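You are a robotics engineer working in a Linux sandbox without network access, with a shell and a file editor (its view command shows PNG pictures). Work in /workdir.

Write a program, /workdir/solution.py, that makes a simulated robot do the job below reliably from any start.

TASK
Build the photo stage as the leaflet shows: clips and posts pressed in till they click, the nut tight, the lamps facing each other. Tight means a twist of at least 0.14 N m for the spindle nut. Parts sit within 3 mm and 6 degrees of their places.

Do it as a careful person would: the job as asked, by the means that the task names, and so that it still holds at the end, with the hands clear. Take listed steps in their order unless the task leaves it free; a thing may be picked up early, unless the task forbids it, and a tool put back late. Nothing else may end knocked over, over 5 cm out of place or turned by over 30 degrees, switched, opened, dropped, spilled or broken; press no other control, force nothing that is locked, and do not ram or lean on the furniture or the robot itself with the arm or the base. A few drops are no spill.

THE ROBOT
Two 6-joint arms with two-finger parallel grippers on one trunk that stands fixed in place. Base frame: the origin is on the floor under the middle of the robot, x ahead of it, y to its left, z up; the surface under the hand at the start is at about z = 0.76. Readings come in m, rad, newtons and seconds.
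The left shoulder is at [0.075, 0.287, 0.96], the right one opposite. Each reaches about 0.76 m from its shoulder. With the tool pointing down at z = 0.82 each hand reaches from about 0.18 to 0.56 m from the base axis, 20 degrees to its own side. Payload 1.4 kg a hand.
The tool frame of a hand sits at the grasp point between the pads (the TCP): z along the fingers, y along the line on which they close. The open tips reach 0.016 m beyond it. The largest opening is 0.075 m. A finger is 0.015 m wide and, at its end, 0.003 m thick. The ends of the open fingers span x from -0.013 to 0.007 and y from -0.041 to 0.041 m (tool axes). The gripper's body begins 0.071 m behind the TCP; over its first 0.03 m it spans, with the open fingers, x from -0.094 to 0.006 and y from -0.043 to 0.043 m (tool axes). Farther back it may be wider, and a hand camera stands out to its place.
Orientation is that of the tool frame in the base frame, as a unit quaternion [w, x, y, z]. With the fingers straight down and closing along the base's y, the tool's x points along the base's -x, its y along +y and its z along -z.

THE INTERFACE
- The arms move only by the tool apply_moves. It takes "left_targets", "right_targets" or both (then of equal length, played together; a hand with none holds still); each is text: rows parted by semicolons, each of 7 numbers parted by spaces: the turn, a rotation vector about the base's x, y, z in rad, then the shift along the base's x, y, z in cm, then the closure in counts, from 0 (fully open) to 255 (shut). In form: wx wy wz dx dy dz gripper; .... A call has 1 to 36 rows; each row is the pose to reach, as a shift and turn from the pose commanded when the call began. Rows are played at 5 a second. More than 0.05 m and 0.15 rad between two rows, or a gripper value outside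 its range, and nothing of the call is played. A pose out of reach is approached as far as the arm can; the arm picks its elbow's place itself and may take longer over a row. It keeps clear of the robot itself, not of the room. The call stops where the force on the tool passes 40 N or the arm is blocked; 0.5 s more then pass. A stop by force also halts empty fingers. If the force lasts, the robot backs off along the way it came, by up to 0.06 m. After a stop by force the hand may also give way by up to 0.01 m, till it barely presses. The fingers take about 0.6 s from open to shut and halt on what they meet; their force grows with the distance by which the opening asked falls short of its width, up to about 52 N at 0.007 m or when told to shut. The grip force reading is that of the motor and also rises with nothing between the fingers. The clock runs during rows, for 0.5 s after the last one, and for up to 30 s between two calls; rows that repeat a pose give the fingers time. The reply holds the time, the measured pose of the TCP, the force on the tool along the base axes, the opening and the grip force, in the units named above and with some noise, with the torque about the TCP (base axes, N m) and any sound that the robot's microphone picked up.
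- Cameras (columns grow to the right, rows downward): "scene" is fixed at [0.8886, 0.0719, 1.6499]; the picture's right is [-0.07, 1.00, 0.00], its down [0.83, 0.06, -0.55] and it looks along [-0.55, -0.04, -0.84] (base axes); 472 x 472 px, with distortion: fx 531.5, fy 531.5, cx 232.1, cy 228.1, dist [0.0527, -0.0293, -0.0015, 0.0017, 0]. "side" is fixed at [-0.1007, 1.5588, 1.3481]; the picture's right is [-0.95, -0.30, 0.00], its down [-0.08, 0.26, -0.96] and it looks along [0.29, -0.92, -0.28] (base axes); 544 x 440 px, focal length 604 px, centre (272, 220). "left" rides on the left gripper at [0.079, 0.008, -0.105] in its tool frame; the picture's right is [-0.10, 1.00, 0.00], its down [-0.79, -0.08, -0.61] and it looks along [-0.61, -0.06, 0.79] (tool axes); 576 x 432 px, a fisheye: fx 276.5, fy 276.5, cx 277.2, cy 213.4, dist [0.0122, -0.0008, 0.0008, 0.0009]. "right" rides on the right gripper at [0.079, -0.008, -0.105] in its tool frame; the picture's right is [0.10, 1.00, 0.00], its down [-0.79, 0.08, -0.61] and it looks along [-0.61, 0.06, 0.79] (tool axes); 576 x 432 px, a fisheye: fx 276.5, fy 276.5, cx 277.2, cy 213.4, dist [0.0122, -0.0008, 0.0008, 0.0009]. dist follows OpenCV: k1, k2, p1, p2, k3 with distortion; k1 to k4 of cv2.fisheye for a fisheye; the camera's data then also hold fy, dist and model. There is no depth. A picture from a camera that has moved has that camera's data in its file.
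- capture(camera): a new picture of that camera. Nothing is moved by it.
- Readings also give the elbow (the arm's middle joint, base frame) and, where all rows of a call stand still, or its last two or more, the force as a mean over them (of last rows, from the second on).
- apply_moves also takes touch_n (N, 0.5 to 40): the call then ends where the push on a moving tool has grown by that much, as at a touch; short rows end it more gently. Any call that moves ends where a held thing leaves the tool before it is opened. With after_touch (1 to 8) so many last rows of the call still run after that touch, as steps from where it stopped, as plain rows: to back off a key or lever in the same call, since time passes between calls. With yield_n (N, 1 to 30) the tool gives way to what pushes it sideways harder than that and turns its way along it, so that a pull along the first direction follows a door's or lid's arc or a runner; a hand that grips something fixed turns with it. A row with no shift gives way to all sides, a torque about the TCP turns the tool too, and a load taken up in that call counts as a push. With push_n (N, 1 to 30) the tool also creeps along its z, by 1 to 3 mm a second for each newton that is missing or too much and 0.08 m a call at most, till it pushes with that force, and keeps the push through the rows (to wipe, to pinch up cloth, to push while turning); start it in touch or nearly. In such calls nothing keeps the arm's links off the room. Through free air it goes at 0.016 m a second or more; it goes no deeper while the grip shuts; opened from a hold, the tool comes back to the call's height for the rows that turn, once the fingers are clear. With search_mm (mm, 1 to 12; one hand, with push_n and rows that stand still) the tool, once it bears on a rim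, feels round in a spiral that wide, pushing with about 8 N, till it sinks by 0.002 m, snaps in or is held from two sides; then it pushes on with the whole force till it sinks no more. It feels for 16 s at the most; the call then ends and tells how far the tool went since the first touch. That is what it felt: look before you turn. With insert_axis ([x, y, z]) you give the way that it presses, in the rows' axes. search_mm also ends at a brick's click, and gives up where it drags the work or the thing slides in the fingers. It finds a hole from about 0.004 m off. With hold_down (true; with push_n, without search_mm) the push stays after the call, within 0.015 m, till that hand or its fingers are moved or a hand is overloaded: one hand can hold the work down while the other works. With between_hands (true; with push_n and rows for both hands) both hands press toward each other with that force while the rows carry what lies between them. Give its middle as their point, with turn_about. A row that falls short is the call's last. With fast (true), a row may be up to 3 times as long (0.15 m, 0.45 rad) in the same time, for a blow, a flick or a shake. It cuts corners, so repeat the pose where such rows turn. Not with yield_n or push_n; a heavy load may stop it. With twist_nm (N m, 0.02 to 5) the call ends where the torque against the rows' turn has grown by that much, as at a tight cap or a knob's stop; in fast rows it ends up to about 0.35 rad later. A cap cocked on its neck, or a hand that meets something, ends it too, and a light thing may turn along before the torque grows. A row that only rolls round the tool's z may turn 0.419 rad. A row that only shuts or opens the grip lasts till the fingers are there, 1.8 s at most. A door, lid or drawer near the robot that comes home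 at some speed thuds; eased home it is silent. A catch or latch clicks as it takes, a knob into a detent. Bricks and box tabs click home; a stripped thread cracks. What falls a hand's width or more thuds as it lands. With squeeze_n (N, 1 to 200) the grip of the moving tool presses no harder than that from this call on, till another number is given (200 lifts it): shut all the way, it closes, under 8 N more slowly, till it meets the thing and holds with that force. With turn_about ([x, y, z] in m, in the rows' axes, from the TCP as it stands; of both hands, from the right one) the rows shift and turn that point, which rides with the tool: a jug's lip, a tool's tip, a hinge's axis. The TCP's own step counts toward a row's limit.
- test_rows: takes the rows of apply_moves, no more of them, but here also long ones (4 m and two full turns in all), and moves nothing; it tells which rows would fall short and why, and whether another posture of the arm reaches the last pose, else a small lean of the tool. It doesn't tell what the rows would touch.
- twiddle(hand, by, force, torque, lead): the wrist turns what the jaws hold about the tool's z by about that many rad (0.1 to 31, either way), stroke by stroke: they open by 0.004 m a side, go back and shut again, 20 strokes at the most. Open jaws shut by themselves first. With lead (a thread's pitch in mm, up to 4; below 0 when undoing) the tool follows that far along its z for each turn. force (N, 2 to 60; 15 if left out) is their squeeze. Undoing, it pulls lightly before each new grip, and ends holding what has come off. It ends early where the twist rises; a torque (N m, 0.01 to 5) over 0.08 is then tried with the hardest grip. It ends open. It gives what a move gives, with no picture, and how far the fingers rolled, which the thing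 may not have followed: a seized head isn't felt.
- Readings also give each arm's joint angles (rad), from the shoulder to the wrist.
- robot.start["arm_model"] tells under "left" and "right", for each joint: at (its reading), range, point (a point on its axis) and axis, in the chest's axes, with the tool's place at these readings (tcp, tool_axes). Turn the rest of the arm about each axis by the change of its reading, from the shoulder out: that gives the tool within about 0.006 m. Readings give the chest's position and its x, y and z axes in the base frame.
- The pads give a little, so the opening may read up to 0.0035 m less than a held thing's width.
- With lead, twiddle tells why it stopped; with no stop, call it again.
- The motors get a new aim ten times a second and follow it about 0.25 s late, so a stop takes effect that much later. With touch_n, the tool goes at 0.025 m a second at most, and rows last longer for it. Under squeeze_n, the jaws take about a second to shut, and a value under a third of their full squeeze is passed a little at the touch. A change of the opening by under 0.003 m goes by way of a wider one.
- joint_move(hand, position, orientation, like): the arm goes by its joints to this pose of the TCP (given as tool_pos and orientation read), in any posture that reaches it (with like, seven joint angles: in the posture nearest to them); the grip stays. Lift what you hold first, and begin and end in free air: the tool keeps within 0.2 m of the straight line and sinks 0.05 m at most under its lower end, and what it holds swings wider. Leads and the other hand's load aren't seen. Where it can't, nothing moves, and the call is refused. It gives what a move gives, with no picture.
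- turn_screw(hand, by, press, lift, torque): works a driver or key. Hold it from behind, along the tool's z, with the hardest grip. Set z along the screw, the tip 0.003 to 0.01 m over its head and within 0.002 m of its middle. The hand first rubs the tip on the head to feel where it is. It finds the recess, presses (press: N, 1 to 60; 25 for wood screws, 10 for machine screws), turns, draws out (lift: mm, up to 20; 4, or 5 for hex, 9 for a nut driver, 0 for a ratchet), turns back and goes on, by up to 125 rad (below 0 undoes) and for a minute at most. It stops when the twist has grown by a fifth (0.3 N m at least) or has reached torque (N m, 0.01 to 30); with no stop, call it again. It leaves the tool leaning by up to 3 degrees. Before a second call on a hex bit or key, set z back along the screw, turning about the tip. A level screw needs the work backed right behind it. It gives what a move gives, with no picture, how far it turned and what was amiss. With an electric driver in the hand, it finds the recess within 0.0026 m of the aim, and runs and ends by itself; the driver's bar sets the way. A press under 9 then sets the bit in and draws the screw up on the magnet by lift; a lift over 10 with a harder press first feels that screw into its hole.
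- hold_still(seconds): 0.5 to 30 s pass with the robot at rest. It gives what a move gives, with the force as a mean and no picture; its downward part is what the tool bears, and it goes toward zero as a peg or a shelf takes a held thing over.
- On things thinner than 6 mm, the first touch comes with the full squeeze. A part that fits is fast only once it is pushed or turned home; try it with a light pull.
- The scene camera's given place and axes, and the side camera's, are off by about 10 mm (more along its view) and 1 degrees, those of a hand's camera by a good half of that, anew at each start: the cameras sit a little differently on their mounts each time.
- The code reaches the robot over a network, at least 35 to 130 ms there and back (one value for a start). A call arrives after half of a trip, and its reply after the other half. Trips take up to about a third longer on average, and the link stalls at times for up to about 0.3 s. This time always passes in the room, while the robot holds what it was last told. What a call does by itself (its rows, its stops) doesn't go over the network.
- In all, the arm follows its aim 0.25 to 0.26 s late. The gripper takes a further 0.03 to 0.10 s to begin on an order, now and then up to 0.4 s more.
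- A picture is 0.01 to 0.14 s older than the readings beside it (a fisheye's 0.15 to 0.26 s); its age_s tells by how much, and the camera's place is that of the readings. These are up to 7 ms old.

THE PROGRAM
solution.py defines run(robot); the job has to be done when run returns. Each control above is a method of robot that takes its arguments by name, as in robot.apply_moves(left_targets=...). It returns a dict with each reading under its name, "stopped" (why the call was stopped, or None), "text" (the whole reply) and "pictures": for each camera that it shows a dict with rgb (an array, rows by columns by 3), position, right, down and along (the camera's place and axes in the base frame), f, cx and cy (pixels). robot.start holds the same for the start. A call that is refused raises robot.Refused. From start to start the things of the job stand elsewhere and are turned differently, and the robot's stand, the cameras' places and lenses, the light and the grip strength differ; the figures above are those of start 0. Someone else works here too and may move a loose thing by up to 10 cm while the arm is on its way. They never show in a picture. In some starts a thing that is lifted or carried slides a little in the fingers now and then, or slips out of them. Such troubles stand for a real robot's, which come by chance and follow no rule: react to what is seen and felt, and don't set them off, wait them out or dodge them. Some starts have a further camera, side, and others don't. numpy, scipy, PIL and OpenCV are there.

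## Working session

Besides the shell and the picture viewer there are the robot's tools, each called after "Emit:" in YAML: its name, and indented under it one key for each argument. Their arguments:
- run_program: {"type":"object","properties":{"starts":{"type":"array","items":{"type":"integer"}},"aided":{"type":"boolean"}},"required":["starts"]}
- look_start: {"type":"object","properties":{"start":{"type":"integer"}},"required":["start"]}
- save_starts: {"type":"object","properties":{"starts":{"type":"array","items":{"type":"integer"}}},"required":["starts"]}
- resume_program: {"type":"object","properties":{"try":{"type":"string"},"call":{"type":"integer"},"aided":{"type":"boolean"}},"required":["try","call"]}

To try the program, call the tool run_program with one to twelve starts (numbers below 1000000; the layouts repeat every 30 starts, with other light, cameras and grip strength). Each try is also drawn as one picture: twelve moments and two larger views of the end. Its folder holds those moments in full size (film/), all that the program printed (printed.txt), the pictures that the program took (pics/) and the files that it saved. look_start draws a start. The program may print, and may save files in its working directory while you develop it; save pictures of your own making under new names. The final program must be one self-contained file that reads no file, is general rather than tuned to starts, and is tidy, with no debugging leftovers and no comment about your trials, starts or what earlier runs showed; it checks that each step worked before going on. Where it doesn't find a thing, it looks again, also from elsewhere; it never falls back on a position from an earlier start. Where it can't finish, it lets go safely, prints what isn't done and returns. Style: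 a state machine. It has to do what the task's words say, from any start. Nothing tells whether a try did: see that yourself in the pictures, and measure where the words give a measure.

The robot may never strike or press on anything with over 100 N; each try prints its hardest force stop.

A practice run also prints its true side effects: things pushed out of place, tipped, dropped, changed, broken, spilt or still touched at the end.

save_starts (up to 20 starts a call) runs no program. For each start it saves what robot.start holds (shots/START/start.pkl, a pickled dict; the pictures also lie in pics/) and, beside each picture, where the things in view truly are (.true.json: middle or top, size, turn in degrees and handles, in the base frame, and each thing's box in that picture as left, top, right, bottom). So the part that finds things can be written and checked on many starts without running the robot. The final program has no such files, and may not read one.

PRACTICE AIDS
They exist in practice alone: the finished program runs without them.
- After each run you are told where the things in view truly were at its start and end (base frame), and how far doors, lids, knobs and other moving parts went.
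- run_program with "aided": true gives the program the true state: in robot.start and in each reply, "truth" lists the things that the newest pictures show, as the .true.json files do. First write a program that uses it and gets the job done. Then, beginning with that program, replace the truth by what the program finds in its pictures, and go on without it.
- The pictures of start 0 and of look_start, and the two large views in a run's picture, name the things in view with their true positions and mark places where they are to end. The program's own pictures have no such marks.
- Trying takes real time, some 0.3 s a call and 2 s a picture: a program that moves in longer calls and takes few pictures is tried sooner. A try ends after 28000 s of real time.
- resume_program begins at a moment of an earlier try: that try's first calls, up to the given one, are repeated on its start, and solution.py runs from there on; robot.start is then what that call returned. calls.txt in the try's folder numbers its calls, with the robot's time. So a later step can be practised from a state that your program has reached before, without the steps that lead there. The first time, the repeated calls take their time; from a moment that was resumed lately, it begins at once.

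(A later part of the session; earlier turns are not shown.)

```bash
cd /workdir/src; cat job.py rec.py; cat ../fake.py
```

```text
# ---------------------------------------------------------------- the state machine

MOST_TROUBLES, MOST_MOVES = 8, 40


class Job(NutFitter):
    """Each state does one piece of the work and gives the next state; after a trouble the work goes on at "again"."""

    def __init__(self, robot):
        super().__init__(robot)
        self.steps = leaflet_steps()
        self.things = [self.world.add(step.name) for step in self.steps]
        self.step, self.plan, self.hand, self.again = None, None, None, self.calibrating
        self.uncalibrated, self.troubles, self.checks = list(HANDS), 0, 0

    def run(self):
        state = self.starting
        while state:
            try:
                state = state()
            except (Trouble, self.robot.Refused) as trouble:
                state = self.troubled(state, trouble)
        undone = [step.title for step in self.steps if not step.done]
        print('not done: ' + ', '.join(undone) if undone else 'the photo stage is built')

    def troubled(self, state, trouble):
        print('%s: %s' % (self.step.title if self.step else 'looking round', trouble))
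        counter = self.step or self
        counter.troubles += 1
        if state == self.leaving:
            return None
        if state == self.giving_up:
            return self.leaving
        return self.giving_up if counter.troubles > MOST_TROUBLES else self.retreating

    def starting(self):
        for arm in self.arms.values():
            arm.anchor()
        for hand in HANDS:
            self.calibrate_mount(hand)
        return self.calibrating

    def calibrating(self):
        while self.uncalibrated:
            self.calibrate(self.uncalibrated[0])
            self.uncalibrated.pop(0)
        self.review()
        return self.surveying

    def surveying(self):
        self.again = self.surveying
        views = [view for view, _ in self.shots]
        self.find_board(views)
        self.find_all(views, scatter=0.02 * self.troubles)
        if not all(thing.found for thing in self.things):
            self.find_all(views, leniency=0.9, scatter=0.06)
        self.shots = []
        return self.choosing

    def choosing(self):
        self.step = next((step for step in self.steps if not step.done), None)
        if self.step is None:
            return self.checking
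        if self.step.thing is None:
            twins = [step for step in self.steps if step.name == self.step.name]
            things = [thing for thing in self.things if thing.name == self.step.name]
            if len(twins) > 1:
                things = min(things, things[::-1], key=lambda order: sum(map(self.bother, twins, order)))
            for step, thing in zip(twins, things):
                step.thing = thing
        return self.planning

    def bother(self, step, thing):
        """What it would cost to bring one of two like parts to a seat."""
        planner = Planner(self.world, thing, self.board)
        found = thing.found and planner.direct(planner.starts(), self.goal(step), step)
        return found[0].cost + found[1].cost if found else 20

    def planning(self):
        step, thing, self.again = self.step, self.step.thing, self.planning
        step.moves += 1
        if step.moves > MOST_MOVES:
            return self.giving_up
        if not thing.found:
            return self.seeking
        held = thing.parent in HANDS
        self.plan = Planner(self.world, thing, self.board, step.troubles).plan(
            self.goal(step), step, self.present_grasp(thing) if held else None)
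        if not held:
            return self.taking
        return {'seat': self.seating, 'board': self.setting_down, 'air': self.handing_over}[self.plan.way]

    def seeking(self):
        self.seek(self.step.thing, self.goal(self.step))
        far, _ = gap(self.world.pose(self.step.thing), self.goal(self.step))
        if far > 0.003 or self.step.fix == 'screw':
            return self.planning
        self.step.turned = nearest_turn(self.step.thing.kind, self.step.seat,
                                        inv(self.world.pose(self.host(self.step))) @ self.world.pose(self.step.thing))
        self.world.put(self.step.thing, self.host(self.step), self.step.place, spread(0.8, 10, 0.3, 1.5))
        return self.pressing if self.step.fix == 'click' else self.verifying

    def taking(self):
        if self.grip(self.step.thing, self.plan.take):
            self.lift(self.plan.take.hand, LIFT)
        return self.planning

    def setting_down(self):
        self.put_down(self.step.thing, self.plan.then.pose)
        return self.planning

    def handing_over(self):
        self.hand_over(self.step.thing, self.plan.then)
        return self.planning

    def seating(self):
        step, self.hand = self.step, self.step.thing.parent
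        step.turned = inv(self.world.pose(self.host(step))) @ self.plan.then.pose
        self.insert(step)
        self.again = {'screw': self.tightening, 'click': self.pressing, None: self.verifying}[step.fix]
        if step.fix == 'click' and self.arms[self.hand].clicked():
            self.again = self.finishing
        self.release(step)
        return self.again

    def tightening(self):
        step = self.step
        self.hand = self.tighten(step)
        self.world.put(step.thing, self.base, step.seat, spread(0.5, 1, 0.3, 3))
        if self.examine(step, [self.look(self.hand)]) and self.fault(step) and self.run_down < FREE_RUN + 6:
            raise Trouble('the nut binds before it is down')
        return self.finishing

    def pressing(self):
        step, self.again = self.step, self.pressing
        if self.press_top(step):
            return self.finishing
        if step.troubles == 0:
            raise Trouble('no click was heard')
        return self.verifying

    def verifying(self):
        step, self.again = self.step, self.verifying
        thing, hands = step.thing, [self.hand] if self.hand else []
        if not self.examine(step, map(self.look, hands)) or self.fault(step):
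            self.world.loosen(thing, spread(0.5, 1, 0.2, 1))
            place = self.world.pose(thing)[:3, 3]
            if not self.examine(step, self.survey(place + self.chance.uniform(-0.07, 0.07, (2, 3)) * [1, 1, 0])):
                self.again = self.planning
                raise self.lost(thing, 'is not in its seat')
        return {None: self.finishing, 'turn': self.turning, 'place': self.planning}[self.fault(step)]

    def turning(self):
        self.step.moves += 1
        if self.step.moves > MOST_MOVES:
            return self.giving_up
        self.turn_straight(self.step)
        return self.verifying

    def finishing(self):
        """Notes a part as seated; only a lamp's turn and the backdrop's place stay as they were seen."""
        step = self.step
        if step.name not in ('lamp', 'backdrop'):
            self.world.put(step.thing, self.host(step), step.place, spread(0.4, 0.5, 0.2, 0.3))
        step.done = True
        if step.host and step.host.name == 'lamp' and self.fault(step.host):
            step.host.done, self.step = False, step.host
            return self.turning
        return self.choosing

    def checking(self):
        """A last look at the parts that sit loosely; one that is amiss is done again."""
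        self.again, self.checks = self.checking, self.checks + 1
        if self.checks > 3:
            return self.leaving
        views = self.survey(apply(self.base.T, [(-0.06, 0.08, 0), (-0.06, -0.08, 0)]))
        for step in self.steps:
            if step.name in ('plinth', 'lamp', 'orange', 'blue', 'backdrop'):
                self.world.loosen(step.thing, spread(0.3, 1.0 * (step.name == 'lamp'), 0.2, 0.5))
                if not self.examine(step, views) or self.fault(step):
                    step.done, self.step, self.hand = False, step, None
                    return self.verifying
        return self.leaving

    def retreating(self):
        """Takes the hands off what they may touch."""
        for hand, arm in self.arms.items():
            if arm.grip and not self.load(hand):
                arm.open_to(min(OPENING, arm.width + 0.012))
            if self.world.tool(hand)[2, 3] < 0.92 and Room(self.world, hand).clearance(arm.q, arm.width) < 0.025:
                self.lift(hand, LIFT)
        return self.again

    def giving_up(self):
        for hand in HANDS:
            if self.load(hand):
                self.set_aside(self.load(hand))
        self.retreating()
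        return self.leaving

    def leaving(self):
        for hand in HANDS:
            self.park(hand)
        return None


def run(robot):
    Job(robot).run()


# ---- dev only
import pickle,time,traceback,io,zlib,base64
class Rec:
    def __init__(s,robot):
        s.r=robot; s.start=robot.start; s.Refused=robot.Refused; s.log=[]; s.n=0; s.t0=time.time(); s.t=0; s.out=open('trace.txt','w')
    def __getattr__(s,name):
        f=getattr(s.r,name)
        def call(**kw):
            try: r=f(**kw)
            except s.Refused as e:
                s.say('REFUSED',name,e); raise
            s.n+=1; s.t=r.get('time',s.t)
            k={a:b for a,b in r.items() if a not in('pictures','text') and (a!='truth' or name=='capture')}
            k['pictures']={c:{a:b for a,b in p.items() if a!='rgb'} for c,p in r.get('pictures',{}).items()}
            s.log.append(dict(n=s.n,name=name,kw=kw,reply=k))
            if r.get('stopped') or any('reach' in a for a in r): s.say('STOP',r.get('stopped'),[a for a in r if 'reach' in a])
            if r.get('heard'): s.say('HEARD',r['heard'])
            return r
        return call
    def say(s,*a):
        print(s.n,'%.0f'%s.t,*a,file=s.out); s.out.flush()
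    def note(s,**kw): s.log.append(dict(n=s.n,name='note',**kw))
    def save(s): pickle.dump(s.log,open('log.pkl','wb'))
REC=[None]; DEPTH=[0]
def say(*a): REC[0].say('  '*DEPTH[0]+' '.join(map(str,a)))
def fmt(x):
    if isinstance(x,Step): return x.title
    if isinstance(x,Thing): return x.name
    if isinstance(x,Option): return 'Opt(%s %.2f w%.0f z%s%s at %s)'%(x.hand,x.cost,x.grasp.width*1000,fmt((x.pose@x.grasp.T)[:3,2]),' rough'*x.grasp.rough,fmt(x.pose[:3,3]))
    if isinstance(x,Plan): return 'Plan(%s, %s, %s)'%(fmt(x.take),x.way,fmt(x.then))
    if isinstance(x,View): return 'view#%s'%getattr(x,'n','')
    if isinstance(x,np.ndarray): return np.array2string(x[:3,3] if x.shape==(4,4) else x,precision=4,suppress_small=True,threshold=8,max_line_width=200)
    if isinstance(x,(float,np.floating)): return '%.4g'%x
    if isinstance(x,(tuple,list)): return '('+','.join(map(fmt,x[:6]))+')'
    if isinstance(x,(Grasp,Guess,map)): return type(x).__name__
    return str(x)
def trace(cls,name,after=None):
    f=getattr(cls,name)
    def g(self,*a,**k):
        DEPTH[0]+=1; n0=REC[0].n
        try: r=f(self,*a,**k)
        except Exception as e:
            DEPTH[0]-=1; say('[%d]'%n0,name,fmt(a),'RAISED',repr(e)); raise
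        DEPTH[0]-=1; say('[%d]'%n0,name,fmt(a),'->',fmt(r),after(self,*a) if after else ''); return r
    setattr(cls,name,g)
def where(self,*a):
    st=self.step
    if st is None or st.thing is None or not st.thing.found: return ''
    e=offset(self.world.pose(st.thing),nearest_turn(st.thing.kind,self.goal(st),self.world.pose(st.thing)))
    return '| off deg %s mm %s'%(np.degrees(e[:3]).round(1),(e[3:]*1000).round(1))
def held(self,hand,*a):
    return where(self)+' strain %s'%(self.arms[hand].strain*STIFFNESS).round(2)
_send=Arm.send
def send(self,aims,grip=None,**o):
    q0=self.q; r=_send(self,aims,grip,**o)
    self.robot.note(kind='send',hand=self.hand,q0=q0,q=self.q,aim=self.aim,rows=len(aims),width=self.width,f=self.reply[self.hand+'_wrist_force'],t=self.reply[self.hand+'_ft_torque'])
    return r
Arm.send=send
_look=Body.look
def look(self,hand):
    v=_look(self,hand); w=self.world; v.n=self.robot.n; self.robot.pics=getattr(self.robot,'pics',0)+1 if 'pics' in self.robot.__dict__ else 1
    say('look',hand,'pic',self.robot.pics)
    self.robot.note(kind='look',hand=hand,tag=None,cam=w.camera(hand),tools={h:w.tool(h) for h in HANDS},
          arms={h:{k:x for k,x in a.__dict__.items() if k not in('robot','reply','mate')} for h,a in self.arms.items()},errors=copy.deepcopy(w.errors),
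          things=[(t.name,t.found,t.parent if not isinstance(t.parent,Thing) else w.things.index(t.parent),t.T.copy(),w.pose(t)) for t in w.things])
    return v
Body.look=look
_match=World.match
def match(self,view,thing,start=None,search=True,move=None):
    m=_match(self,view,thing,start,search,move); e=offset(m.T,self.pose(thing))
    say('  match',thing.name,'loose'*(move is not None),'q %.2f n %d s %.2f'%(m.quality,m.count,m.score),np.degrees(e[:3]).round(1),(e[3:]*1000).round(1))
    REC[0].note(kind='match',view=getattr(view,'n',0),thing=thing.name,index=self.things.index(thing),T=m.T,T0=self.pose(thing),cam=self.camera(view.hand),score=m.score,quality=m.quality,loose=move is not None)
    return m
World.match=match
_settle=Finder.settle
def settle(self,thing,guess):
    _settle(self,thing,guess); say('found',thing.name,'%.2f'%guess.score,fmt(apply(thing.T,thing.kind.middle)),'z',fmt(thing.T[:3,2]),'x',fmt(thing.T[:3,0]))
Finder.settle=settle
for n in ('grip','put_down','hand_over','set_aside','watch','check_mount','mistaken','press_top','examine','fault','find_all','seek','tighten','stroke','find_board','calibrate','turn_straight','bother','park'):
    trace(World if n=='check_mount' else Job,n)
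for n in ('enter','slide_home','start_thread','aim_at','sight','insert'): trace(Job,n,where)
for n in ('dip','push','reach','touch_down'): trace(Job,n,held)
trace(Job,'close_on',lambda s,t,h,g:'width %.1f of %.1f'%(s.arms[h].width*1000,g.width*1000))
trace(Job,'best_stroke'); trace(Planner,'plan')
class Freezer(pickle.Pickler):
    def persistent_id(s,o):
        if o is REC[0]: return ('robot',)
        if isinstance(o,type) and globals().get(o.__name__) is o: return ('class',o.__name__)
        for n,k in KINDS.items():
            if o is k: return ('kind',n)
            if o is k.solids: return ('solids',n)
        if isinstance(o,dict) and 'pictures' in o: return ('reply',)
        if isinstance(o,View): return ('none',)
class Thawer(pickle.Unpickler):
    def persistent_load(s,p):
        return {'robot':lambda:REC[0],'class':lambda:globals()[p[1]],'kind':lambda:KINDS[p[1]],'solids':lambda:KINDS[p[1]].solids,'reply':lambda:REC[0].start,'none':lambda:None}[p[0]]()
def freeze(x):
    b=io.BytesIO(); Freezer(b).dump(x); return zlib.compress(b.getvalue(),1)
def thaw(b): return Thawer(io.BytesIO(zlib.decompress(b))).load()
RESUME=None; STOP_AFTER=None; SKIP=(); LIMIT=2400
def skipping(job):
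    for hand in HANDS:
        if job.load(hand): job.set_aside(job.load(hand))
    job.retreating()
    bad=[job.step]
    for s in job.steps:
        if s.host in bad or any(m in bad for m in s.marks) or s.name=='plinth' and any(b.name=='nut' for b in bad) or s.name=='platter' and any(b.name=='ring' for b in bad): bad.append(s)
    for s in bad: s.done=True; s.skipped=True; print('SKIPPED',s.title)
    return job.choosing
def run(robot):
    rec=REC[0]=Rec(robot)
    if RESUME: job,state=thaw(base64.b64decode(RESUME)); state=getattr(job,state); [a.read(robot.start) for a in job.arms.values()]
    else: job=Job(rec); state=job.starting
    for s in job.steps:
        if s.title in SKIP: s.done=s.skipped=True
    try:
        while state:
            name=state.__name__
            if name=='giving_up' and job.step and not getattr(job.step,'skipped',0) and rec.t<LIMIT: state=functools.partial(skipping,job); name='skipping'
            if name=='checking' and any(getattr(s,'skipped',0) for s in job.steps): state,name=job.leaving,'leaving'
            if rec.t>LIMIT and name in('planning','verifying'): print('TIME'); state,name=job.giving_up,'giving_up'
            say('==',name,fmt(job.step),'wall %.0f cpu %.0f'%(time.time()-rec.t0,time.process_time()))
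            if not job.shots and name not in('starting','skipping'): rec.note(kind='state',state=name,step=fmt(job.step),job=freeze((job,name)))
            if name=='finishing':
                print('%s %.0f;'%(job.step.title,rec.t),end=' '); rec.save()
                if job.step.title==STOP_AFTER: break
            try: state=state()
            except (Trouble,rec.Refused) as trouble:
                say('TROUBLE',trouble); state=job.troubled(state,trouble)
    except Exception:
        print(traceback.format_exc()[-900:]); say(traceback.format_exc())
    print('undone',[s.title for s in job.steps if not s.done or getattr(s,'skipped',0)],'calls',rec.n,'t',round(rec.t),'wall',round(time.time()-rec.t0))
    rec.save()
"""rough stand-in for the robot, for dry runs"""
import numpy as np,pickle,json,sys,time,os,cv2
import solution as Z
from mont import load
def truth(s):
    T={}
    for c in ['scene','left','right','side']:
        try: d=json.load(open(f'/workdir/shots/{s}/pics/000_{c}.true.json'))
        except: continue
        for t in d['things']: T[(t['name'],tuple(t['centre']))]=t
    return list(T.values())
KIND={'bearing ring':'ring','white platter':'platter','spindle nut':'nut','red plinth':'plinth','lamp post':'post','yellow card clip':'clip','lamp head':'lamp','orange filter':'orange','blue filter':'blue','green backdrop':'backdrop'}
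def true_pose(t):
    n=KIND[t['name']];K=Z.KINDS[n];yaw=np.radians(t['yaw'])
    if n=='clip' and t['tilt']>60:
        return Z.pose(Z.rz(yaw),t['centre'][:2]+[t['foot_top_z'][0]])@K.rests[2 if t['foot_top_z'][1]-t['foot_top_z'][0]>.0225 else 1]
    return Z.pose(Z.rz(yaw),t['centre'][:2]+[max(t['foot_top_z'][0],Z.BOARD if t['tilt']>3 else 0)])
class Fake:
    class Refused(Exception): pass
    def __init__(s,n):
        s.start=load(n); tr=s.start['truth']=truth(n); s.t=0; s.rng=np.random.default_rng(n); s.npic=0; s.run=0; s.text=''
        s.q={h:Z.joints_of(h,s.start[h+'_joint angles']) for h in Z.HANDS}; s.aim=dict(s.q); s.w={h:.075 for h in Z.HANDS}
        s.off={h:s.rng.normal(0,.02,6) for h in Z.HANDS}; s.held={h:None for h in Z.HANDS}
        b=[t for t in tr if t['name']=='stage base'][0]; s.B=Z.pose(Z.rz(np.radians(b['yaw']+90)),b['centre'][:2]+[.788])
        b=[t for t in tr if 'backdrop' in t['name']][0]; K=Z.pose(Z.rz(np.radians(b['yaw'])),b['centre'][:2]+[Z.BOARD])@Z.pose(None,[-.055,-.293,0])
        s.things=[['base',s.B],['board',K]]+[[KIND[t['name']],true_pose(t)] for t in tr if t['name'] in KIND]
        s.steps=Z.leaflet_steps(); s.rays={}
        for st in s.steps: st.P=(st.host.P if st.host else s.B)@st.seat
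    def tool(s,h,q=None): return Z.forward(h,(s.q[h] if q is None else q)+s.off[h])
    def reply(s):
        r=dict(stopped=None,time=s.t,pictures={},text='',heard=s.text); s.text=''
        for h in Z.HANDS:
            band=Z.FRICTION; lag=s.aim[h]-s.q[h]; play=np.clip(lag/np.array([0.005, 0.025, 0.02, 0.02, 0.012, 0.012]),-1,1)
            q=s.q[h]-Z.ARM_ERRORS[Z.GIVE]*Z.weight_torque(h,s.q[h])-Z.ARM_ERRORS[Z.PLAY]*play
            T=Z.forward(h,q);x,y,z,w=Z.Rotation.from_matrix(T[:3,:3]).as_quat();k=Z.SIDE[h]
            r.update({h+'_tool_pos':T[:3,3],h+'_orientation':[w,x,y,z],h+'_width':s.w[h]-.001*(s.held[h] is not None),h+'_wrist_force':[0,0,0],h+'_ft_torque':[0,0,0],h+'_finger_force':0,h+'_joint angles':[-k*q[0],q[1],0,q[2],q[3],k*q[4]+np.pi/2,k*q[5]]})
        return r
    def joint_move(s,hand,position,orientation):
        w,x,y,z=orientation; s.aim[hand]=Z.inverse(hand,Z.pose(Z.Rotation.from_quat([x,y,z,w]).as_matrix(),position)); return s.reply()
    def hold_still(s,seconds): s.t+=seconds; return s.reply()
    def twiddle(s,**k): r=s.reply(); r['stopped']='twist'; return r
    def move(s,h):
        q=s.q[h]; shift=Z.ARM_ERRORS[Z.GIVE]*Z.weight_torque(h,q); a=s.aim[h]+shift
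        ahead,back=Z.FRICTION+Z.FRICTION_PER_NM*np.abs(Z.weight_torque(h,q))+np.abs(Z.ARM_ERRORS[Z.PLAY]); n=s.rng.normal(0,1,6)*[.0013,.0023,.0033,.003,.002,.002]
        new=np.where(a-q>ahead*1.12,a-ahead+n,np.where(q-a>back*1.12,a+back+n,q))
        if s.held[h]:
            th,G=s.held[h]; P=s.tool(h)@G; N=s.tool(h,new)@G
            for st in s.steps:
                if st.name!=th[0]: continue
                d=P[:3,3]-st.P[:3,3]; e=N[:3,3]-st.P[:3,3]; low=st.entry if st.name=='nut' and 0 else 0
                if st.name=='nut' and np.linalg.norm(d[:2])<.002 and (d[2]<st.entry+.0003 or s.run>0):
                    turn=-Z.rotvec(N[:3,:3]@P[:3,:3].T)[2]
                    if s.run>.5 or turn>.01:
                        turn=min(turn,39-s.run); s.run+=turn
                        N=Z.pose(Z.rz(-turn)@P[:3,:3],st.P[:3,3]+[0,0,st.entry*(1-s.run/39)]); new=Z.inverse(h,N@Z.inv(G))-s.off[h]; continue
                    elif e[2]<d[2]: new=q; continue
                if np.linalg.norm(d[:2])<.008 and -.003<d[2]<st.entry+.02:
                    if d[2]>st.entry+1e-5 and e[2]<st.entry: new=q+(new-q)*(d[2]-st.entry)/(d[2]-e[2])
                    elif d[2]<st.entry+1e-5:
                        J=Z.jacobian(h,q+s.off[h]); way=np.linalg.solve(J,[0,0,0,0,0,-1.]); f=way@(Z.STIFFNESS*(a-q)); fr=np.abs(way)@(Z.STIFFNESS*(ahead if f>0 else back))*.8
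                        dz=np.sign(f)*max(abs(f)-fr,0)/(way@(Z.STIFFNESS*way))
                        if np.linalg.norm(d[:2])>.0013 and d[2]>st.entry-.0005:
                            if e[2]<d[2]: new=q
                        else:
                            if f-fr>2 and d[2]<.001 and st.fix=='click' and not hasattr(st,'clicked'): s.text+='a click'; st.clicked=1
                            new=q+way*min(dz,d[2])+np.linalg.solve(J,np.r_[0,0,0,-d[:2],0])
        def low(q):
            T=s.tool(h,q); z=Z.apply(T,[(x,y,.016) for x in(-.006,.0063) for y in (-.01,.01)])[:,2].min()
            if s.held[h]: z=min(z,Z.apply(T@s.held[h][1],Z.KINDS[s.held[h][0][0]].skin)[:,2].min())
            return z
        if low(new)<.7655 and low(new)<low(q): new=q+(new-q)*np.clip((low(q)-.7655)/(low(q)-low(new)),0,1)
        s.q[h]=new
        if s.held[h]: s.held[h][0][1]=s.tool(h)@s.held[h][1]
    def grip(s,h,w):
        T=s.tool(h)
        if s.held[h]:
            if w>s.w[h]+.001: s.held[h]=None; s.w[h]=w
            return
        if w<s.w[h]:
            for th in s.things[2:]:
                K=Z.KINDS[th[0]]; G=Z.inv(T)@th[1]; ys=np.linspace(-s.w[h]/2,s.w[h]/2,151); P=np.array([(x,y,z) for x in(-.003,.003) for z in(.004,.009,.014) for y in ys])
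                ins=np.min([so.depth(Z.apply(Z.inv(G),P)) for so in K.solids],0)<0
                if ins.any() and np.ptp(P[ins,1])>w:
                    s.w[h]=np.ptp(P[ins,1])+.0005; G[1,3]-=(P[ins,1].max()+P[ins,1].min())/2; s.held[h]=(th,G); return
        s.w[h]=w
    def apply_moves(s,**k):
        for h in Z.HANDS:
            if h+'_targets' in k:
                rows=np.array([r.split() for r in k[h+'_targets'].split(';')],float); A=Z.forward(h,s.aim[h]); last=A; s.t+=.2*len(rows)+.5; assert len(rows)<=36
                for r in rows:
                    T=Z.nudged(A,r[:6]*[1,1,1,.01,.01,.01]); g=Z.gap(T,last); last=T; assert g[0]<.05 and g[1]<.15
                    s.aim[h]=Z.inverse(h,T); s.move(h); s.grip(h,.075*(1-r[6]/255))
        return s.reply()
    def capture(s,camera):
        p=dict(s.start['pictures'][camera]); v=Z.View(p); s.npic+=1
        cam=s.tool(camera)@Z.MOUNTS[camera] if camera in Z.HANDS else v.T
        if camera not in s.rays: s.rays[camera]=v.bearing(np.stack(np.meshgrid(np.arange(v.w),np.arange(v.h)),-1).reshape(-1,2))
        bodies=[([Z.box('finger',(190,1200),(-900,900),(700,760))],np.eye(4))]+[(Z.KINDS[n].solids,T) for n,T in s.things]+[(Z.finger_solids(round(s.w[h]*1000)),s.tool(h)) for h in Z.HANDS]
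        d,paint,nrm,which=Z.cast(bodies,cam[:3,3],s.rays[camera]@cam[:3,:3].T)
        im=Z.PAINT_RGB[paint]*(0.7+0.3*nrm@Z.unit([.3,.2,1]))[:,None]; im[which==0]=(70,55,45); im[which<0]=170
        p['rgb']=cv2.GaussianBlur(im.reshape(v.h,v.w,3),(0,0),.8).clip(0,255).astype(np.uint8)
        if os.environ.get('PICS'): cv2.imwrite('/workdir/pics/%03d.png'%s.npic,p['rgb'][...,::-1])
        r=dict(pictures={camera:p}); return r
if __name__=='__main__':
    Z.World.check_mount=lambda s,v:True
    os.makedirs('/tmp/f'+sys.argv[1],exist_ok=True); os.chdir('/tmp/f'+sys.argv[1])
    f=Fake(int(sys.argv[1])); t0=time.time()
    Z.run(f); print('robot time',round(f.t),'pictures',f.npic,'cpu',round(time.time()-t0))
    for st in f.steps:
        c=[T for n,T in f.things if n==st.name]; T=min(c,key=lambda T:Z.gap(T,st.P)[0]); print(st.title,round(Z.gap(T,st.P)[0]*1000,1),end='; ')
```

```bash
cd /workdir; cat tv.sh; for s in 1 17 18 22 24 25; do echo "== $s"; cat runs/011_start$s/printed.txt | head -40; done
```

```text
#!/bin/bash
# tv.sh RUN n0 n1 [pattern to drop]
awk -v a=$2 -v b=$3 '$1>=a && $1<=b' /workdir/runs/$1/trace.txt | grep -v "${4:-match\|look \|park\|== \(planning\|choosing\)\|bother\|fault\|examine}" | sed 's/(left,\[[^]]*\],/(L,/; s/(right,\[[^]]*\],/(R,/; s/,\[[-0-9. ]*\])/)/; s/ off deg//; s/  */ /g; s/strain \[0. 0. 0. 0. 0. 0.\]//; s/wall.*//' | cut -c1-${W:-170}
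== 1
bearing ring 417; platter 549; spindle nut 1246; plinth 1346; left clip 1520; right clip 1663; left post 1821; right post 1900; left lamp 2019; right lamp 2139; orange filter 2265; blue filter 2390; TIME
undone ['backdrop'] calls 827 t 2446 wall 6365
== 17
looking round: the left hand was stopped on its way
bearing ring 508; platter 628; spindle nut 1288; plinth 1407; left clip: the clip is not where it was
left clip 1741; right clip 1898; left post 2027; right post 2138; left lamp 2243; TIME
undone ['right lamp', 'orange filter', 'blue filter', 'backdrop'] calls 849 t 2532 wall 6513
== 18
bearing ring 478; platter: the platter is not where it was
platter 634; spindle nut: the right hand was stopped on its way
spindle nut: the right hand was stopped on its way
spindle nut: the right hand was stopped on its way
spindle nut: the right hand was stopped on its way
spindle nut: the right hand was stopped on its way
spindle nut: the right hand was stopped on its way
spindle nut: the right hand was stopped on its way
spindle nut: the right hand was stopped on its way
spindle nut: the right hand was stopped on its way
spindle nut: the right hand was stopped on its way
spindle nut: the right hand was stopped on its way
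spindle nut: the right hand was stopped on its way
spindle nut: the right hand was stopped on its way
SKIPPED spindle nut
SKIPPED plinth
left clip: the left hand did not get the clip
left clip 1390; right clip 1589; left post 1735; right post 1848; left lamp 1955; right lamp 2078; orange filter 2225; blue filter 2314; TIME
undone ['spindle nut', 'plinth', 'backdrop'] calls 932 t 2459 wall 5984
== 22
bearing ring 342; platter 465; spindle nut 1193; plinth 1311; left clip 1547; right clip 1663; left post 1809; right post 1921; left lamp 2041; right lamp 2151; orange filter 2352; TIME
undone ['blue filter', 'backdrop'] calls 861 t 2447 wall 6504
== 24
bearing ring: no way to bring the bearing ring to its place
bearing ring: no way to bring the bearing ring to its place
bearing ring: no way to bring the bearing ring to its place
bearing ring: no way to bring the bearing ring to its place
bearing ring: no way to bring the bearing ring to its place
bearing ring: no way to bring the bearing ring to its place
bearing ring: no way to bring the bearing ring to its place
bearing ring: no way to bring the bearing ring to its place
bearing ring: no way to bring the bearing ring to its place
SKIPPED bearing ring
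SKIPPED platter
SKIPPED spindle nut
SKIPPED plinth
left clip 366; right clip 462; left post 602; right post 693; left lamp: the left hand did not get the lamp
left lamp: the left hand did not get the lamp
left lamp: the lamp is not where it was
left lamp: the lamp is not where it was
left lamp: the lamp is not where it was
left lamp: no way to bring the left lamp to its place
left lamp: no way to bring the left lamp to its place
left lamp: no way to bring the left lamp to its place
left lamp: no way to bring the left lamp to its place
SKIPPED left lamp
SKIPPED orange filter
right lamp: the lamp has left the right hand
right lamp: the right lamp does not go into its seat
right lamp: the right lamp does not go into its seat
TIME
undone ['bearing ring', 'platter', 'spindle nut', 'plinth', 'left lamp', 'right lamp', 'orange filter', 'blue filter', 'backdrop'] calls 939 t 2850 wall 6887
== 25
bearing ring: no way to bring the bearing ring to its place
bearing ring: no way to bring the bearing ring to its place
bearing ring: no way to bring the bearing ring to its place
bearing ring: no way to bring the bearing ring to its place
bearing ring: no way to bring the bearing ring to its place
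bearing ring: no way to bring the bearing ring to its place
bearing ring: no way to bring the bearing ring to its place
bearing ring: no way to bring the bearing ring to its place
bearing ring: no way to bring the bearing ring to its place
SKIPPED bearing ring
SKIPPED platter
SKIPPED spindle nut
SKIPPED plinth
left clip 402; right clip 543; left post 694; right post 806; left lamp 932; right lamp 1072; orange filter 1196; blue filter 1320; backdrop 1422; undone ['bearing ring', 'platter', 'spindle nut', 'plinth'] calls 480 t 1438 wall 3937
```

```bash
cd /workdir; ./tv.sh 011_start1 640 900 'match|look ' | cut -c1-210 | head -150
```

```text
640 1913 [639] park (right) -> None 
643 1920 look left pic 65
643 1920 [643] mistaken (view#643,lamp) -> False 
643 1920 match lamp q 0.84 n 316 s 0.62 [ 1.5 -0.3 -1.8] [-0.2 1.9 -0.5]
643 1920 match lamp loose q 0.84 n 316 s 0.62 [ 1.6 -0.3 -1.8] [-0.2 2. -0.5]
645 1930 [644] reach (left) -> 0.001676 | [ 13. -4. -146.9] mm [-183. -288.5 -86.2] strain [-0.11 0. 0.11 0. 0.01 0. ]
647 1936 [645] close_on (lamp,left,Grasp) -> True width 45.7 of 46.0
647 1936 [639] grip (lamp,Opt(left 0.01 w46 z[ 0.1339 0.0393 -0.9902] at [ 0.264 -0.045 0.7625])) -> True 
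648 1939 == planning left lamp 
648 1939 [648] plan ([0.4468 0.2448 0.8485],left lamp,Grasp) -> Plan(Opt(left 0.00 w46 z[ 0.1435 0.0535 -0.9882] at [ 0.2641 -0.0448 0.8054]), seat, Opt(left 0.00 w46 z[-
648 1939 == seating left lamp 
653 1954 look left pic 66
653 1954 [653] mistaken (view#653,lamp) -> False 
653 1954 match lamp q 0.81 n 306 s 0.60 [-0.9 -0.4 -0.6] [ 0.2 0. -0. ]
653 1954 match lamp loose q 0.81 n 306 s 0.60 [-0.9 -0.4 -0.6] [ 0.3 0. -0. ]
653 1954 match base q 0.85 n 134 s 0.52 [-0.2 -0.2 -0.4] [1.6 0.2 0.6]
653 1954 match base loose q 0.84 n 133 s 0.52 [-0.3 -0.1 -0.5] [1.6 0.3 0.7]
653 1954 match post q 1.00 n 10 s 0.82 [-0.2 -0.2 -0. ] [-0.4 0.6 0.3]
653 1954 [651] sight (left lamp,(left)) -> None | [-0.6 -2.4 -0.4] mm [-0.8 -1.2 32.4]
656 1973 [654] watch (right,left lamp) -> True 
659 1979 [656] aim_at (left lamp,(0,0),0.001) -> 0.0001697 | [ 0.1 -2.1 -0.3] mm [ 3.4 0.2 25.2]
661 1981 look left pic 67
661 1981 [661] mistaken (view#661,lamp) -> False 
661 1981 match lamp q 0.76 n 294 s 0.57 [-0.1 0.3 0.1] [-0.2 -0.2 0.2]
661 1981 match lamp loose q 0.76 n 294 s 0.57 [-0.1 0.5 0.2] [-0.3 -0.2 0.2]
661 1981 match base q 0.80 n 132 s 0.50 [-0.1 -0.1 0.2] [ 0.3 -0.2 0.5]
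661 1981 match base loose q 0.72 n 116 s 0.45 [ 0.4 -0.2 -0.8] [-1.9 0.2 0.1]
661 1981 match post q 0.90 n 9 s 0.75 [-0.3 -0.2 -0. ] [-0.6 0.9 0.5]
663 1985 look right pic 68
663 1985 match lamp q 0.74 n 146 s 0.63 [0.2 0.3 0.1] [1.7 0.6 2.8]
663 1985 match lamp loose q 0.74 n 145 s 0.63 [-0. 0.6 0.2] [1.4 0.5 2.8]
663 1985 match base q 0.79 n 78 s 0.60 [ 0.2 -0.2 0.4] [-0.4 1. -0.7]
663 1985 match base loose q 0.82 n 82 s 0.61 [ 0.2 -0.1 0.8] [-0.7 0.9 -0.2]
663 1985 match post q 0.63 n 58 s 0.47 [-0.3 -0.5 -0. ] [ 0.6 -0.2 -1.3]
663 1985 [659] sight (left lamp,(left,right)) -> None | [ 0.3 -1.3 -0.2] mm [ 3.6 0.1 27.8]
668 1998 [663] aim_at (left lamp,(0,0),0.0004) -> 0.0003277 | [ 0.2 -1.5 -0.2] mm [ 4.2 -0.2 28.2]
669 2002 [668] dip (left,0.02145) -> True | [ 0.1 1.3 -0.1] mm [-0.3 0.5 10.5] strain [0. 0.42 0. 0. 0. 0. ]
670 2005 [669] push (L,2,0.003,1.5,12) -> True | [ 0.3 1.3 -0.1] mm [0.1 1. 1.5] 
670 2005 [669] enter (left lamp) -> True | [ 0.3 1.3 -0.1] mm [0.1 1. 1.5]
671 2008 [670] push (L,2,0.003457,0,6) -> True | [ 0.2 1.3 -0.1] mm [-0. 1.3 -0.4] strain [ 0. 0.58 0.32 -0. 0. 0. ]
672 2011 [671] push (L,2,0.002,0,6) -> True | [ 0.2 1.3 -0.1] mm [-0. 0.1 -0.6] strain [ 0. 0.56 0.49 -0.03 0. 0. ]
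672 2011 [670] slide_home (left lamp) -> True | [ 0.2 1.3 -0.1] mm [-0. 0.1 -0.6]
672 2011 [648] insert (left lamp) -> None | [ 0.2 1.3 -0.1] mm [-0. 0.1 -0.6]
675 2018 == verifying left lamp 
677 2019 look left pic 69
677 2019 match base q 0.79 n 117 s 0.51 [0.2 0.5 0.4] [-0.5 1.8 -1.3]
677 2019 match base loose q 0.76 n 121 s 0.50 [-0.5 0.2 -0.2] [-2.2 1.9 0.9]
677 2019 match post q 0.00 n 0 s 0.00 [0. 0. 0.] [0. 0. 0.]
677 2019 match lamp q 0.76 n 290 s 0.50 [-0.3 0.6 -0.2] [ 0.4 0.6 -1.5]
677 2019 match lamp loose q 0.77 n 296 s 0.50 [-0.3 0.7 -0.2] [ 0.3 0.6 -1.5]
677 2019 [675] examine (left lamp,map) -> True 
677 2019 [677] fault (left lamp) -> None 
677 2019 [677] fault (left lamp) -> None 
677 2019 == finishing left lamp 
677 2019 == choosing left lamp 
677 2019 == planning right lamp 
677 2019 [677] plan ([0.4463 0.0453 0.8485],right lamp,None) -> Plan(Opt(left 0.06 w46 z[-0.0025 -0.342 -0.9397] at [ 0.3257 -0.1518 0.7662]), seat, Opt(left 0.06 w46 z[-
677 2019 == taking right lamp 
679 2035 [677] park (right) -> None 
683 2048 look left pic 70
683 2048 [683] mistaken (view#683,lamp) -> False 
683 2048 match lamp q 0.81 n 297 s 0.60 [ 0.5 -0.2 -0.3] [-0.1 -0.2 -2. ]
683 2048 match lamp loose q 0.81 n 299 s 0.60 [ 0.6 -0.4 -0.2] [ 0. -0.2 -2. ]
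685 2056 [684] reach (left) -> 0.001702 | [ 0.4 -0.2 -0.3] mm [-120.6 -197.1 -82.9] strain [ 0. 0. 0. -0.01 0. 0. ]
687 2060 [685] close_on (lamp,left,Grasp) -> True width 45.7 of 46.0
687 2060 [677] grip (lamp,Opt(left 0.06 w46 z[-0.0025 -0.342 -0.9397] at [ 0.3257 -0.1518 0.7662])) -> True 
688 2064 == planning right lamp 
688 2064 [688] plan ([0.4463 0.0454 0.8486],right lamp,Grasp) -> Plan(Opt(left 0.00 w46 z[-0.0048 -0.3327 -0.943 ] at [ 0.3253 -0.1515 0.8096]), seat, Opt(left 0.06 w46 z
688 2064 == seating right lamp 
692 2072 look left pic 71
692 2072 [692] mistaken (view#692,lamp) -> False 
692 2072 match lamp q 0.74 n 284 s 0.52 [ 0.3 -0.4 -0.1] [ 0.1 -0.8 -1.3]
692 2072 match lamp loose q 0.75 n 287 s 0.52 [ 0.5 -0.4 -0.2] [ 0.1 -0.8 -1.4]
692 2072 match base q 0.76 n 139 s 0.57 [-0.2 -0.2 0.2] [-0.7 -0.6 0.4]
692 2072 match base loose q 0.79 n 144 s 0.58 [-0.2 -0.3 0.3] [-2.3 0.7 2.5]
692 2072 match post q 0.73 n 94 s 0.43 [-0.3 -0.1 0. ] [ 0. -0.2 -0.3]
692 2072 [690] sight (right lamp,(left)) -> None | [ 0. -1.4 -0.6] mm [ 0.9 -1. 29.8]
694 2085 [693] watch (right,right lamp) -> True 
695 2086 [694] aim_at (right lamp,(0,0),0.001) -> 0.001011 | [-0.7 -1.4 -0.2] mm [ 1.9 -0.9 26.2]
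697 2088 look left pic 72
697 2088 [697] mistaken (view#697,lamp) -> False 
697 2088 match lamp q 0.75 n 287 s 0.54 [0. 0. 0.2] [-0.1 -0.4 -0.3]
697 2088 match lamp loose q 0.76 n 290 s 0.54 [-0. -0.1 0.3] [-0. -0.4 -0.3]
697 2088 match base q 0.91 n 162 s 0.65 [ 0.1 -0.1 -0.1] [-0. 0.1 0.3]
697 2088 match base loose q 0.92 n 163 s 0.65 [ 0.1 -0.1 -0.1] [0. 0.1 0.3]
697 2088 match post q 0.56 n 74 s 0.38 [-0.2 0.3 -0. ] [-0.1 0.1 -0.1]
699 2092 look right pic 73
699 2092 match lamp q 0.91 n 95 s 0.66 [-0.7 -0.2 0.2] [-0.3 1.2 0.6]
699 2092 match lamp loose q 0.90 n 94 s 0.65 [-0.9 -0.2 0.8] [-0.5 1.6 0.4]
699 2092 match base q 0.69 n 154 s 0.53 [-0.2 -0.3 -0.2] [ 1. -2.9 -0.3]
699 2092 match base loose q 0.71 n 185 s 0.53 [-0.1 -0.5 -1.3] [-0.7 -4.6 0.8]
699 2092 match post q 0.68 n 57 s 0.47 [-0. -0.4 0. ] [ 0.1 0.2 -0.1]
699 2092 [695] sight (right lamp,(left,right)) -> None | [-1.1 -1.4 0.1] mm [ 2.2 -0.6 27.4]
710 2118 [699] aim_at (right lamp,(0,0),0.0004) -> 0.000447 | [-1.6 -1.6 -0.1] mm [ 3.4 -1.8 28.4]
711 2122 [710] dip (left,0.02169) -> True | [-0.4 0.5 -0.1] mm [-0. 0.1 9.4] strain [0. 0.1 0. 0. 0. 0. ]
712 2126 [711] push (L,2,0.003,1.5,12) -> True | [-0.6 0.3 -0.4] mm [-0.2 -0.6 2.4] 
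712 2126 [711] enter (right lamp) -> True | [-0.6 0.3 -0.4] mm [-0.2 -0.6 2.4]
713 2128 [712] push (L,2,0.004379,0,6) -> True | [-0.6 0.4 -0.3] mm [-0.7 -0.5 -1.2] strain [0. 0.04 0.27 0. 0. 0. ]
714 2131 [713] push (L,2,0.002,0,6) -> True | [-0.6 0.3 -0.4] mm [-0.7 -0.8 -1.3] strain [0. 0.17 0.53 0. 0. 0. ]
714 2131 [712] slide_home (right lamp) -> True | [-0.6 0.3 -0.4] mm [-0.7 -0.8 -1.3]
714 2131 [688] insert (right lamp) -> None | [-0.6 0.3 -0.4] mm [-0.7 -0.8 -1.3]
717 2138 == verifying right lamp 
719 2139 look left pic 74
719 2139 match base q 0.88 n 107 s 0.59 [-0.1 0.1 0. ] [ 0.2 -1.6 -0.4]
719 2139 match base loose q 0.90 n 108 s 0.61 [ 0.2 -0. 0.2] [-0.1 -1.9 -0.2]
719 2139 match post q 0.69 n 31 s 0.52 [-0.1 0.1 0. ] [ 0.5 -0.3 0.4]
719 2139 match lamp q 0.68 n 259 s 0.47 [ 0.7 0.1 -0.5] [ 0.4 0.4 -0.8]
719 2139 match lamp loose q 0.67 n 258 s 0.47 [ 0.8 0. -0.5] [ 0.5 0.5 -0.9]
719 2139 [717] examine (right lamp,map) -> True 
719 2139 [719] fault (right lamp) -> None 
719 2139 [719] fault (right lamp) -> None 
719 2139 == finishing right lamp 
719 2139 == choosing right lamp 
719 2139 == planning orange filter 
719 2139 [719] plan ([0.4474 0.2315 0.8506],orange filter,None) -> Plan(Opt(left 0.28 w10 z[ 0.6175 -0.001 -0.7865] at [ 0.4643 -0.1162 0.7652]), seat, Opt(left 0.51 w10 
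719 2139 == taking orange filter 
720 2149 [719] park (right) -> None 
723 2158 look left pic 75
723 2158 match orange q 0.92 n 109 s 0.93 [-0.8 1. 0.6] [ 1.4 2.5 -1.4]
723 2158 match orange loose q 0.93 n 112 s 0.93 [-0.8 1.6 0.6] [ 0.8 2.5 -1.2]
728 2172 [724] reach (left) -> 0.002451 | [0.4 0.3 0.3] mm [ 18. -345.4 -86.1] strain [0. 0. 0. 0.06 0. 0. ]
730 2177 [728] close_on (orange,left,Grasp) -> True width 9.4 of 9.7
730 2177 [719] grip (orange,Opt(left 0.28 w10 z[ 0.6175 -0.001 -0.7865] at [ 0.4643 -0.1162 0.7652])) -> True 
731 2180 == planning orange filter 
731 2180 [731] plan ([0.4474 0.2312 0.8506],orange filter,Grasp) -> Plan(Opt(left 0.00 w10 z[ 0.6221 -0.0186 -0.7827] at [ 0.4682 -0.1176 0.8207]), seat, Opt(left 0.36 w1
731 2180 == seating orange filter 
735 2191 look left pic 76
735 2191 match orange q 0.83 n 111 s 1.06 [ 0.4 -0.1 0.1] [ 1.1 0.3 -0.1]
735 2191 match orange loose q 0.83 n 116 s 1.07 [ 0.3 -0. -1.4] [ 1.1 -0.2 -0.2]
735 2191 match base q 0.78 n 81 s 0.52 [ 0.5 -0.1 0.3] [1.2 1.4 0.4]
735 2191 match base loose q 0.76 n 81 s 0.51 [ 0.4 -0.1 0.2] [1.2 1.6 0.5]
735 2191 match lamp q 0.90 n 209 s 0.66 [ 0.3 -0.2 0.4] [ 1.1 0.1 -0.1]
735 2191 match lamp loose q 0.88 n 208 s 0.66 [ 0.4 -0.3 0.5] [ 1.1 0.1 -0.1]
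735 2191 [733] sight (orange filter,(left)) -> None | [-0.2 -2. -0.6] mm [ 1.8 -1. 54.4]
738 2207 [736] watch (right,orange filter) -> True 
741 2214 [738] aim_at (orange filter,(0,0),0.001) -> 0.0008385 | [-0.8 -2.2 0. ] mm [ 1.7 -0.7 46.2]
743 2215 look left pic 77
743 2215 match orange q 0.82 n 105 s 1.09 [-0.3 0. 0.2] [ 0.3 -0.1 -0.1]
743 2215 match orange loose q 0.81 n 105 s 1.08 [-0.4 0. 0.3] [ 0.3 -0.1 -0.1]
743 2215 match base q 0.77 n 84 s 0.53 [ 0.3 0. -0. ] [-0.4 0.8 0.9]
743 2215 match base loose q 0.65 n 71 s 0.49 [-0.5 0.3 -1.9] [1.5 0. 0.5]
743 2215 match lamp q 0.86 n 193 s 0.66 [ 0.2 -0.2 0.2] [ 1. 0.1 -0.9]
743 2215 match lamp loose q 0.85 n 195 s 0.65 [ 0.3 -0.2 0.3] [ 1.1 0.1 -0.9]
745 2219 look right pic 78
745 2219 match orange q 0.98 n 96 s 1.36 [ 0.1 -1.2 0. ] [-2.6 2.5 2. ]
745 2219 match orange loose q 0.96 n 86 s 1.36 [ 1.4 -1.2 -0.8] [-2.7 3.7 2. ]
745 2219 match base q 0.98 n 89 s 0.80 [-0. -0.1 -0.2] [ 0.8 0. -0. ]
745 2219 match base loose q 0.98 n 89 s 0.80 [-0. -0. -0.1] [ 0.9 -0. 0. ]
745 2219 match lamp q 0.80 n 217 s 0.61 [ 0.1 -0. -0.2] [-0.6 1. 0.5]
745 2219 match lamp loose q 0.79 n 215 s 0.61 [ 0.1 -0.1 -1.4] [-0.2 0.8 0.6]
```

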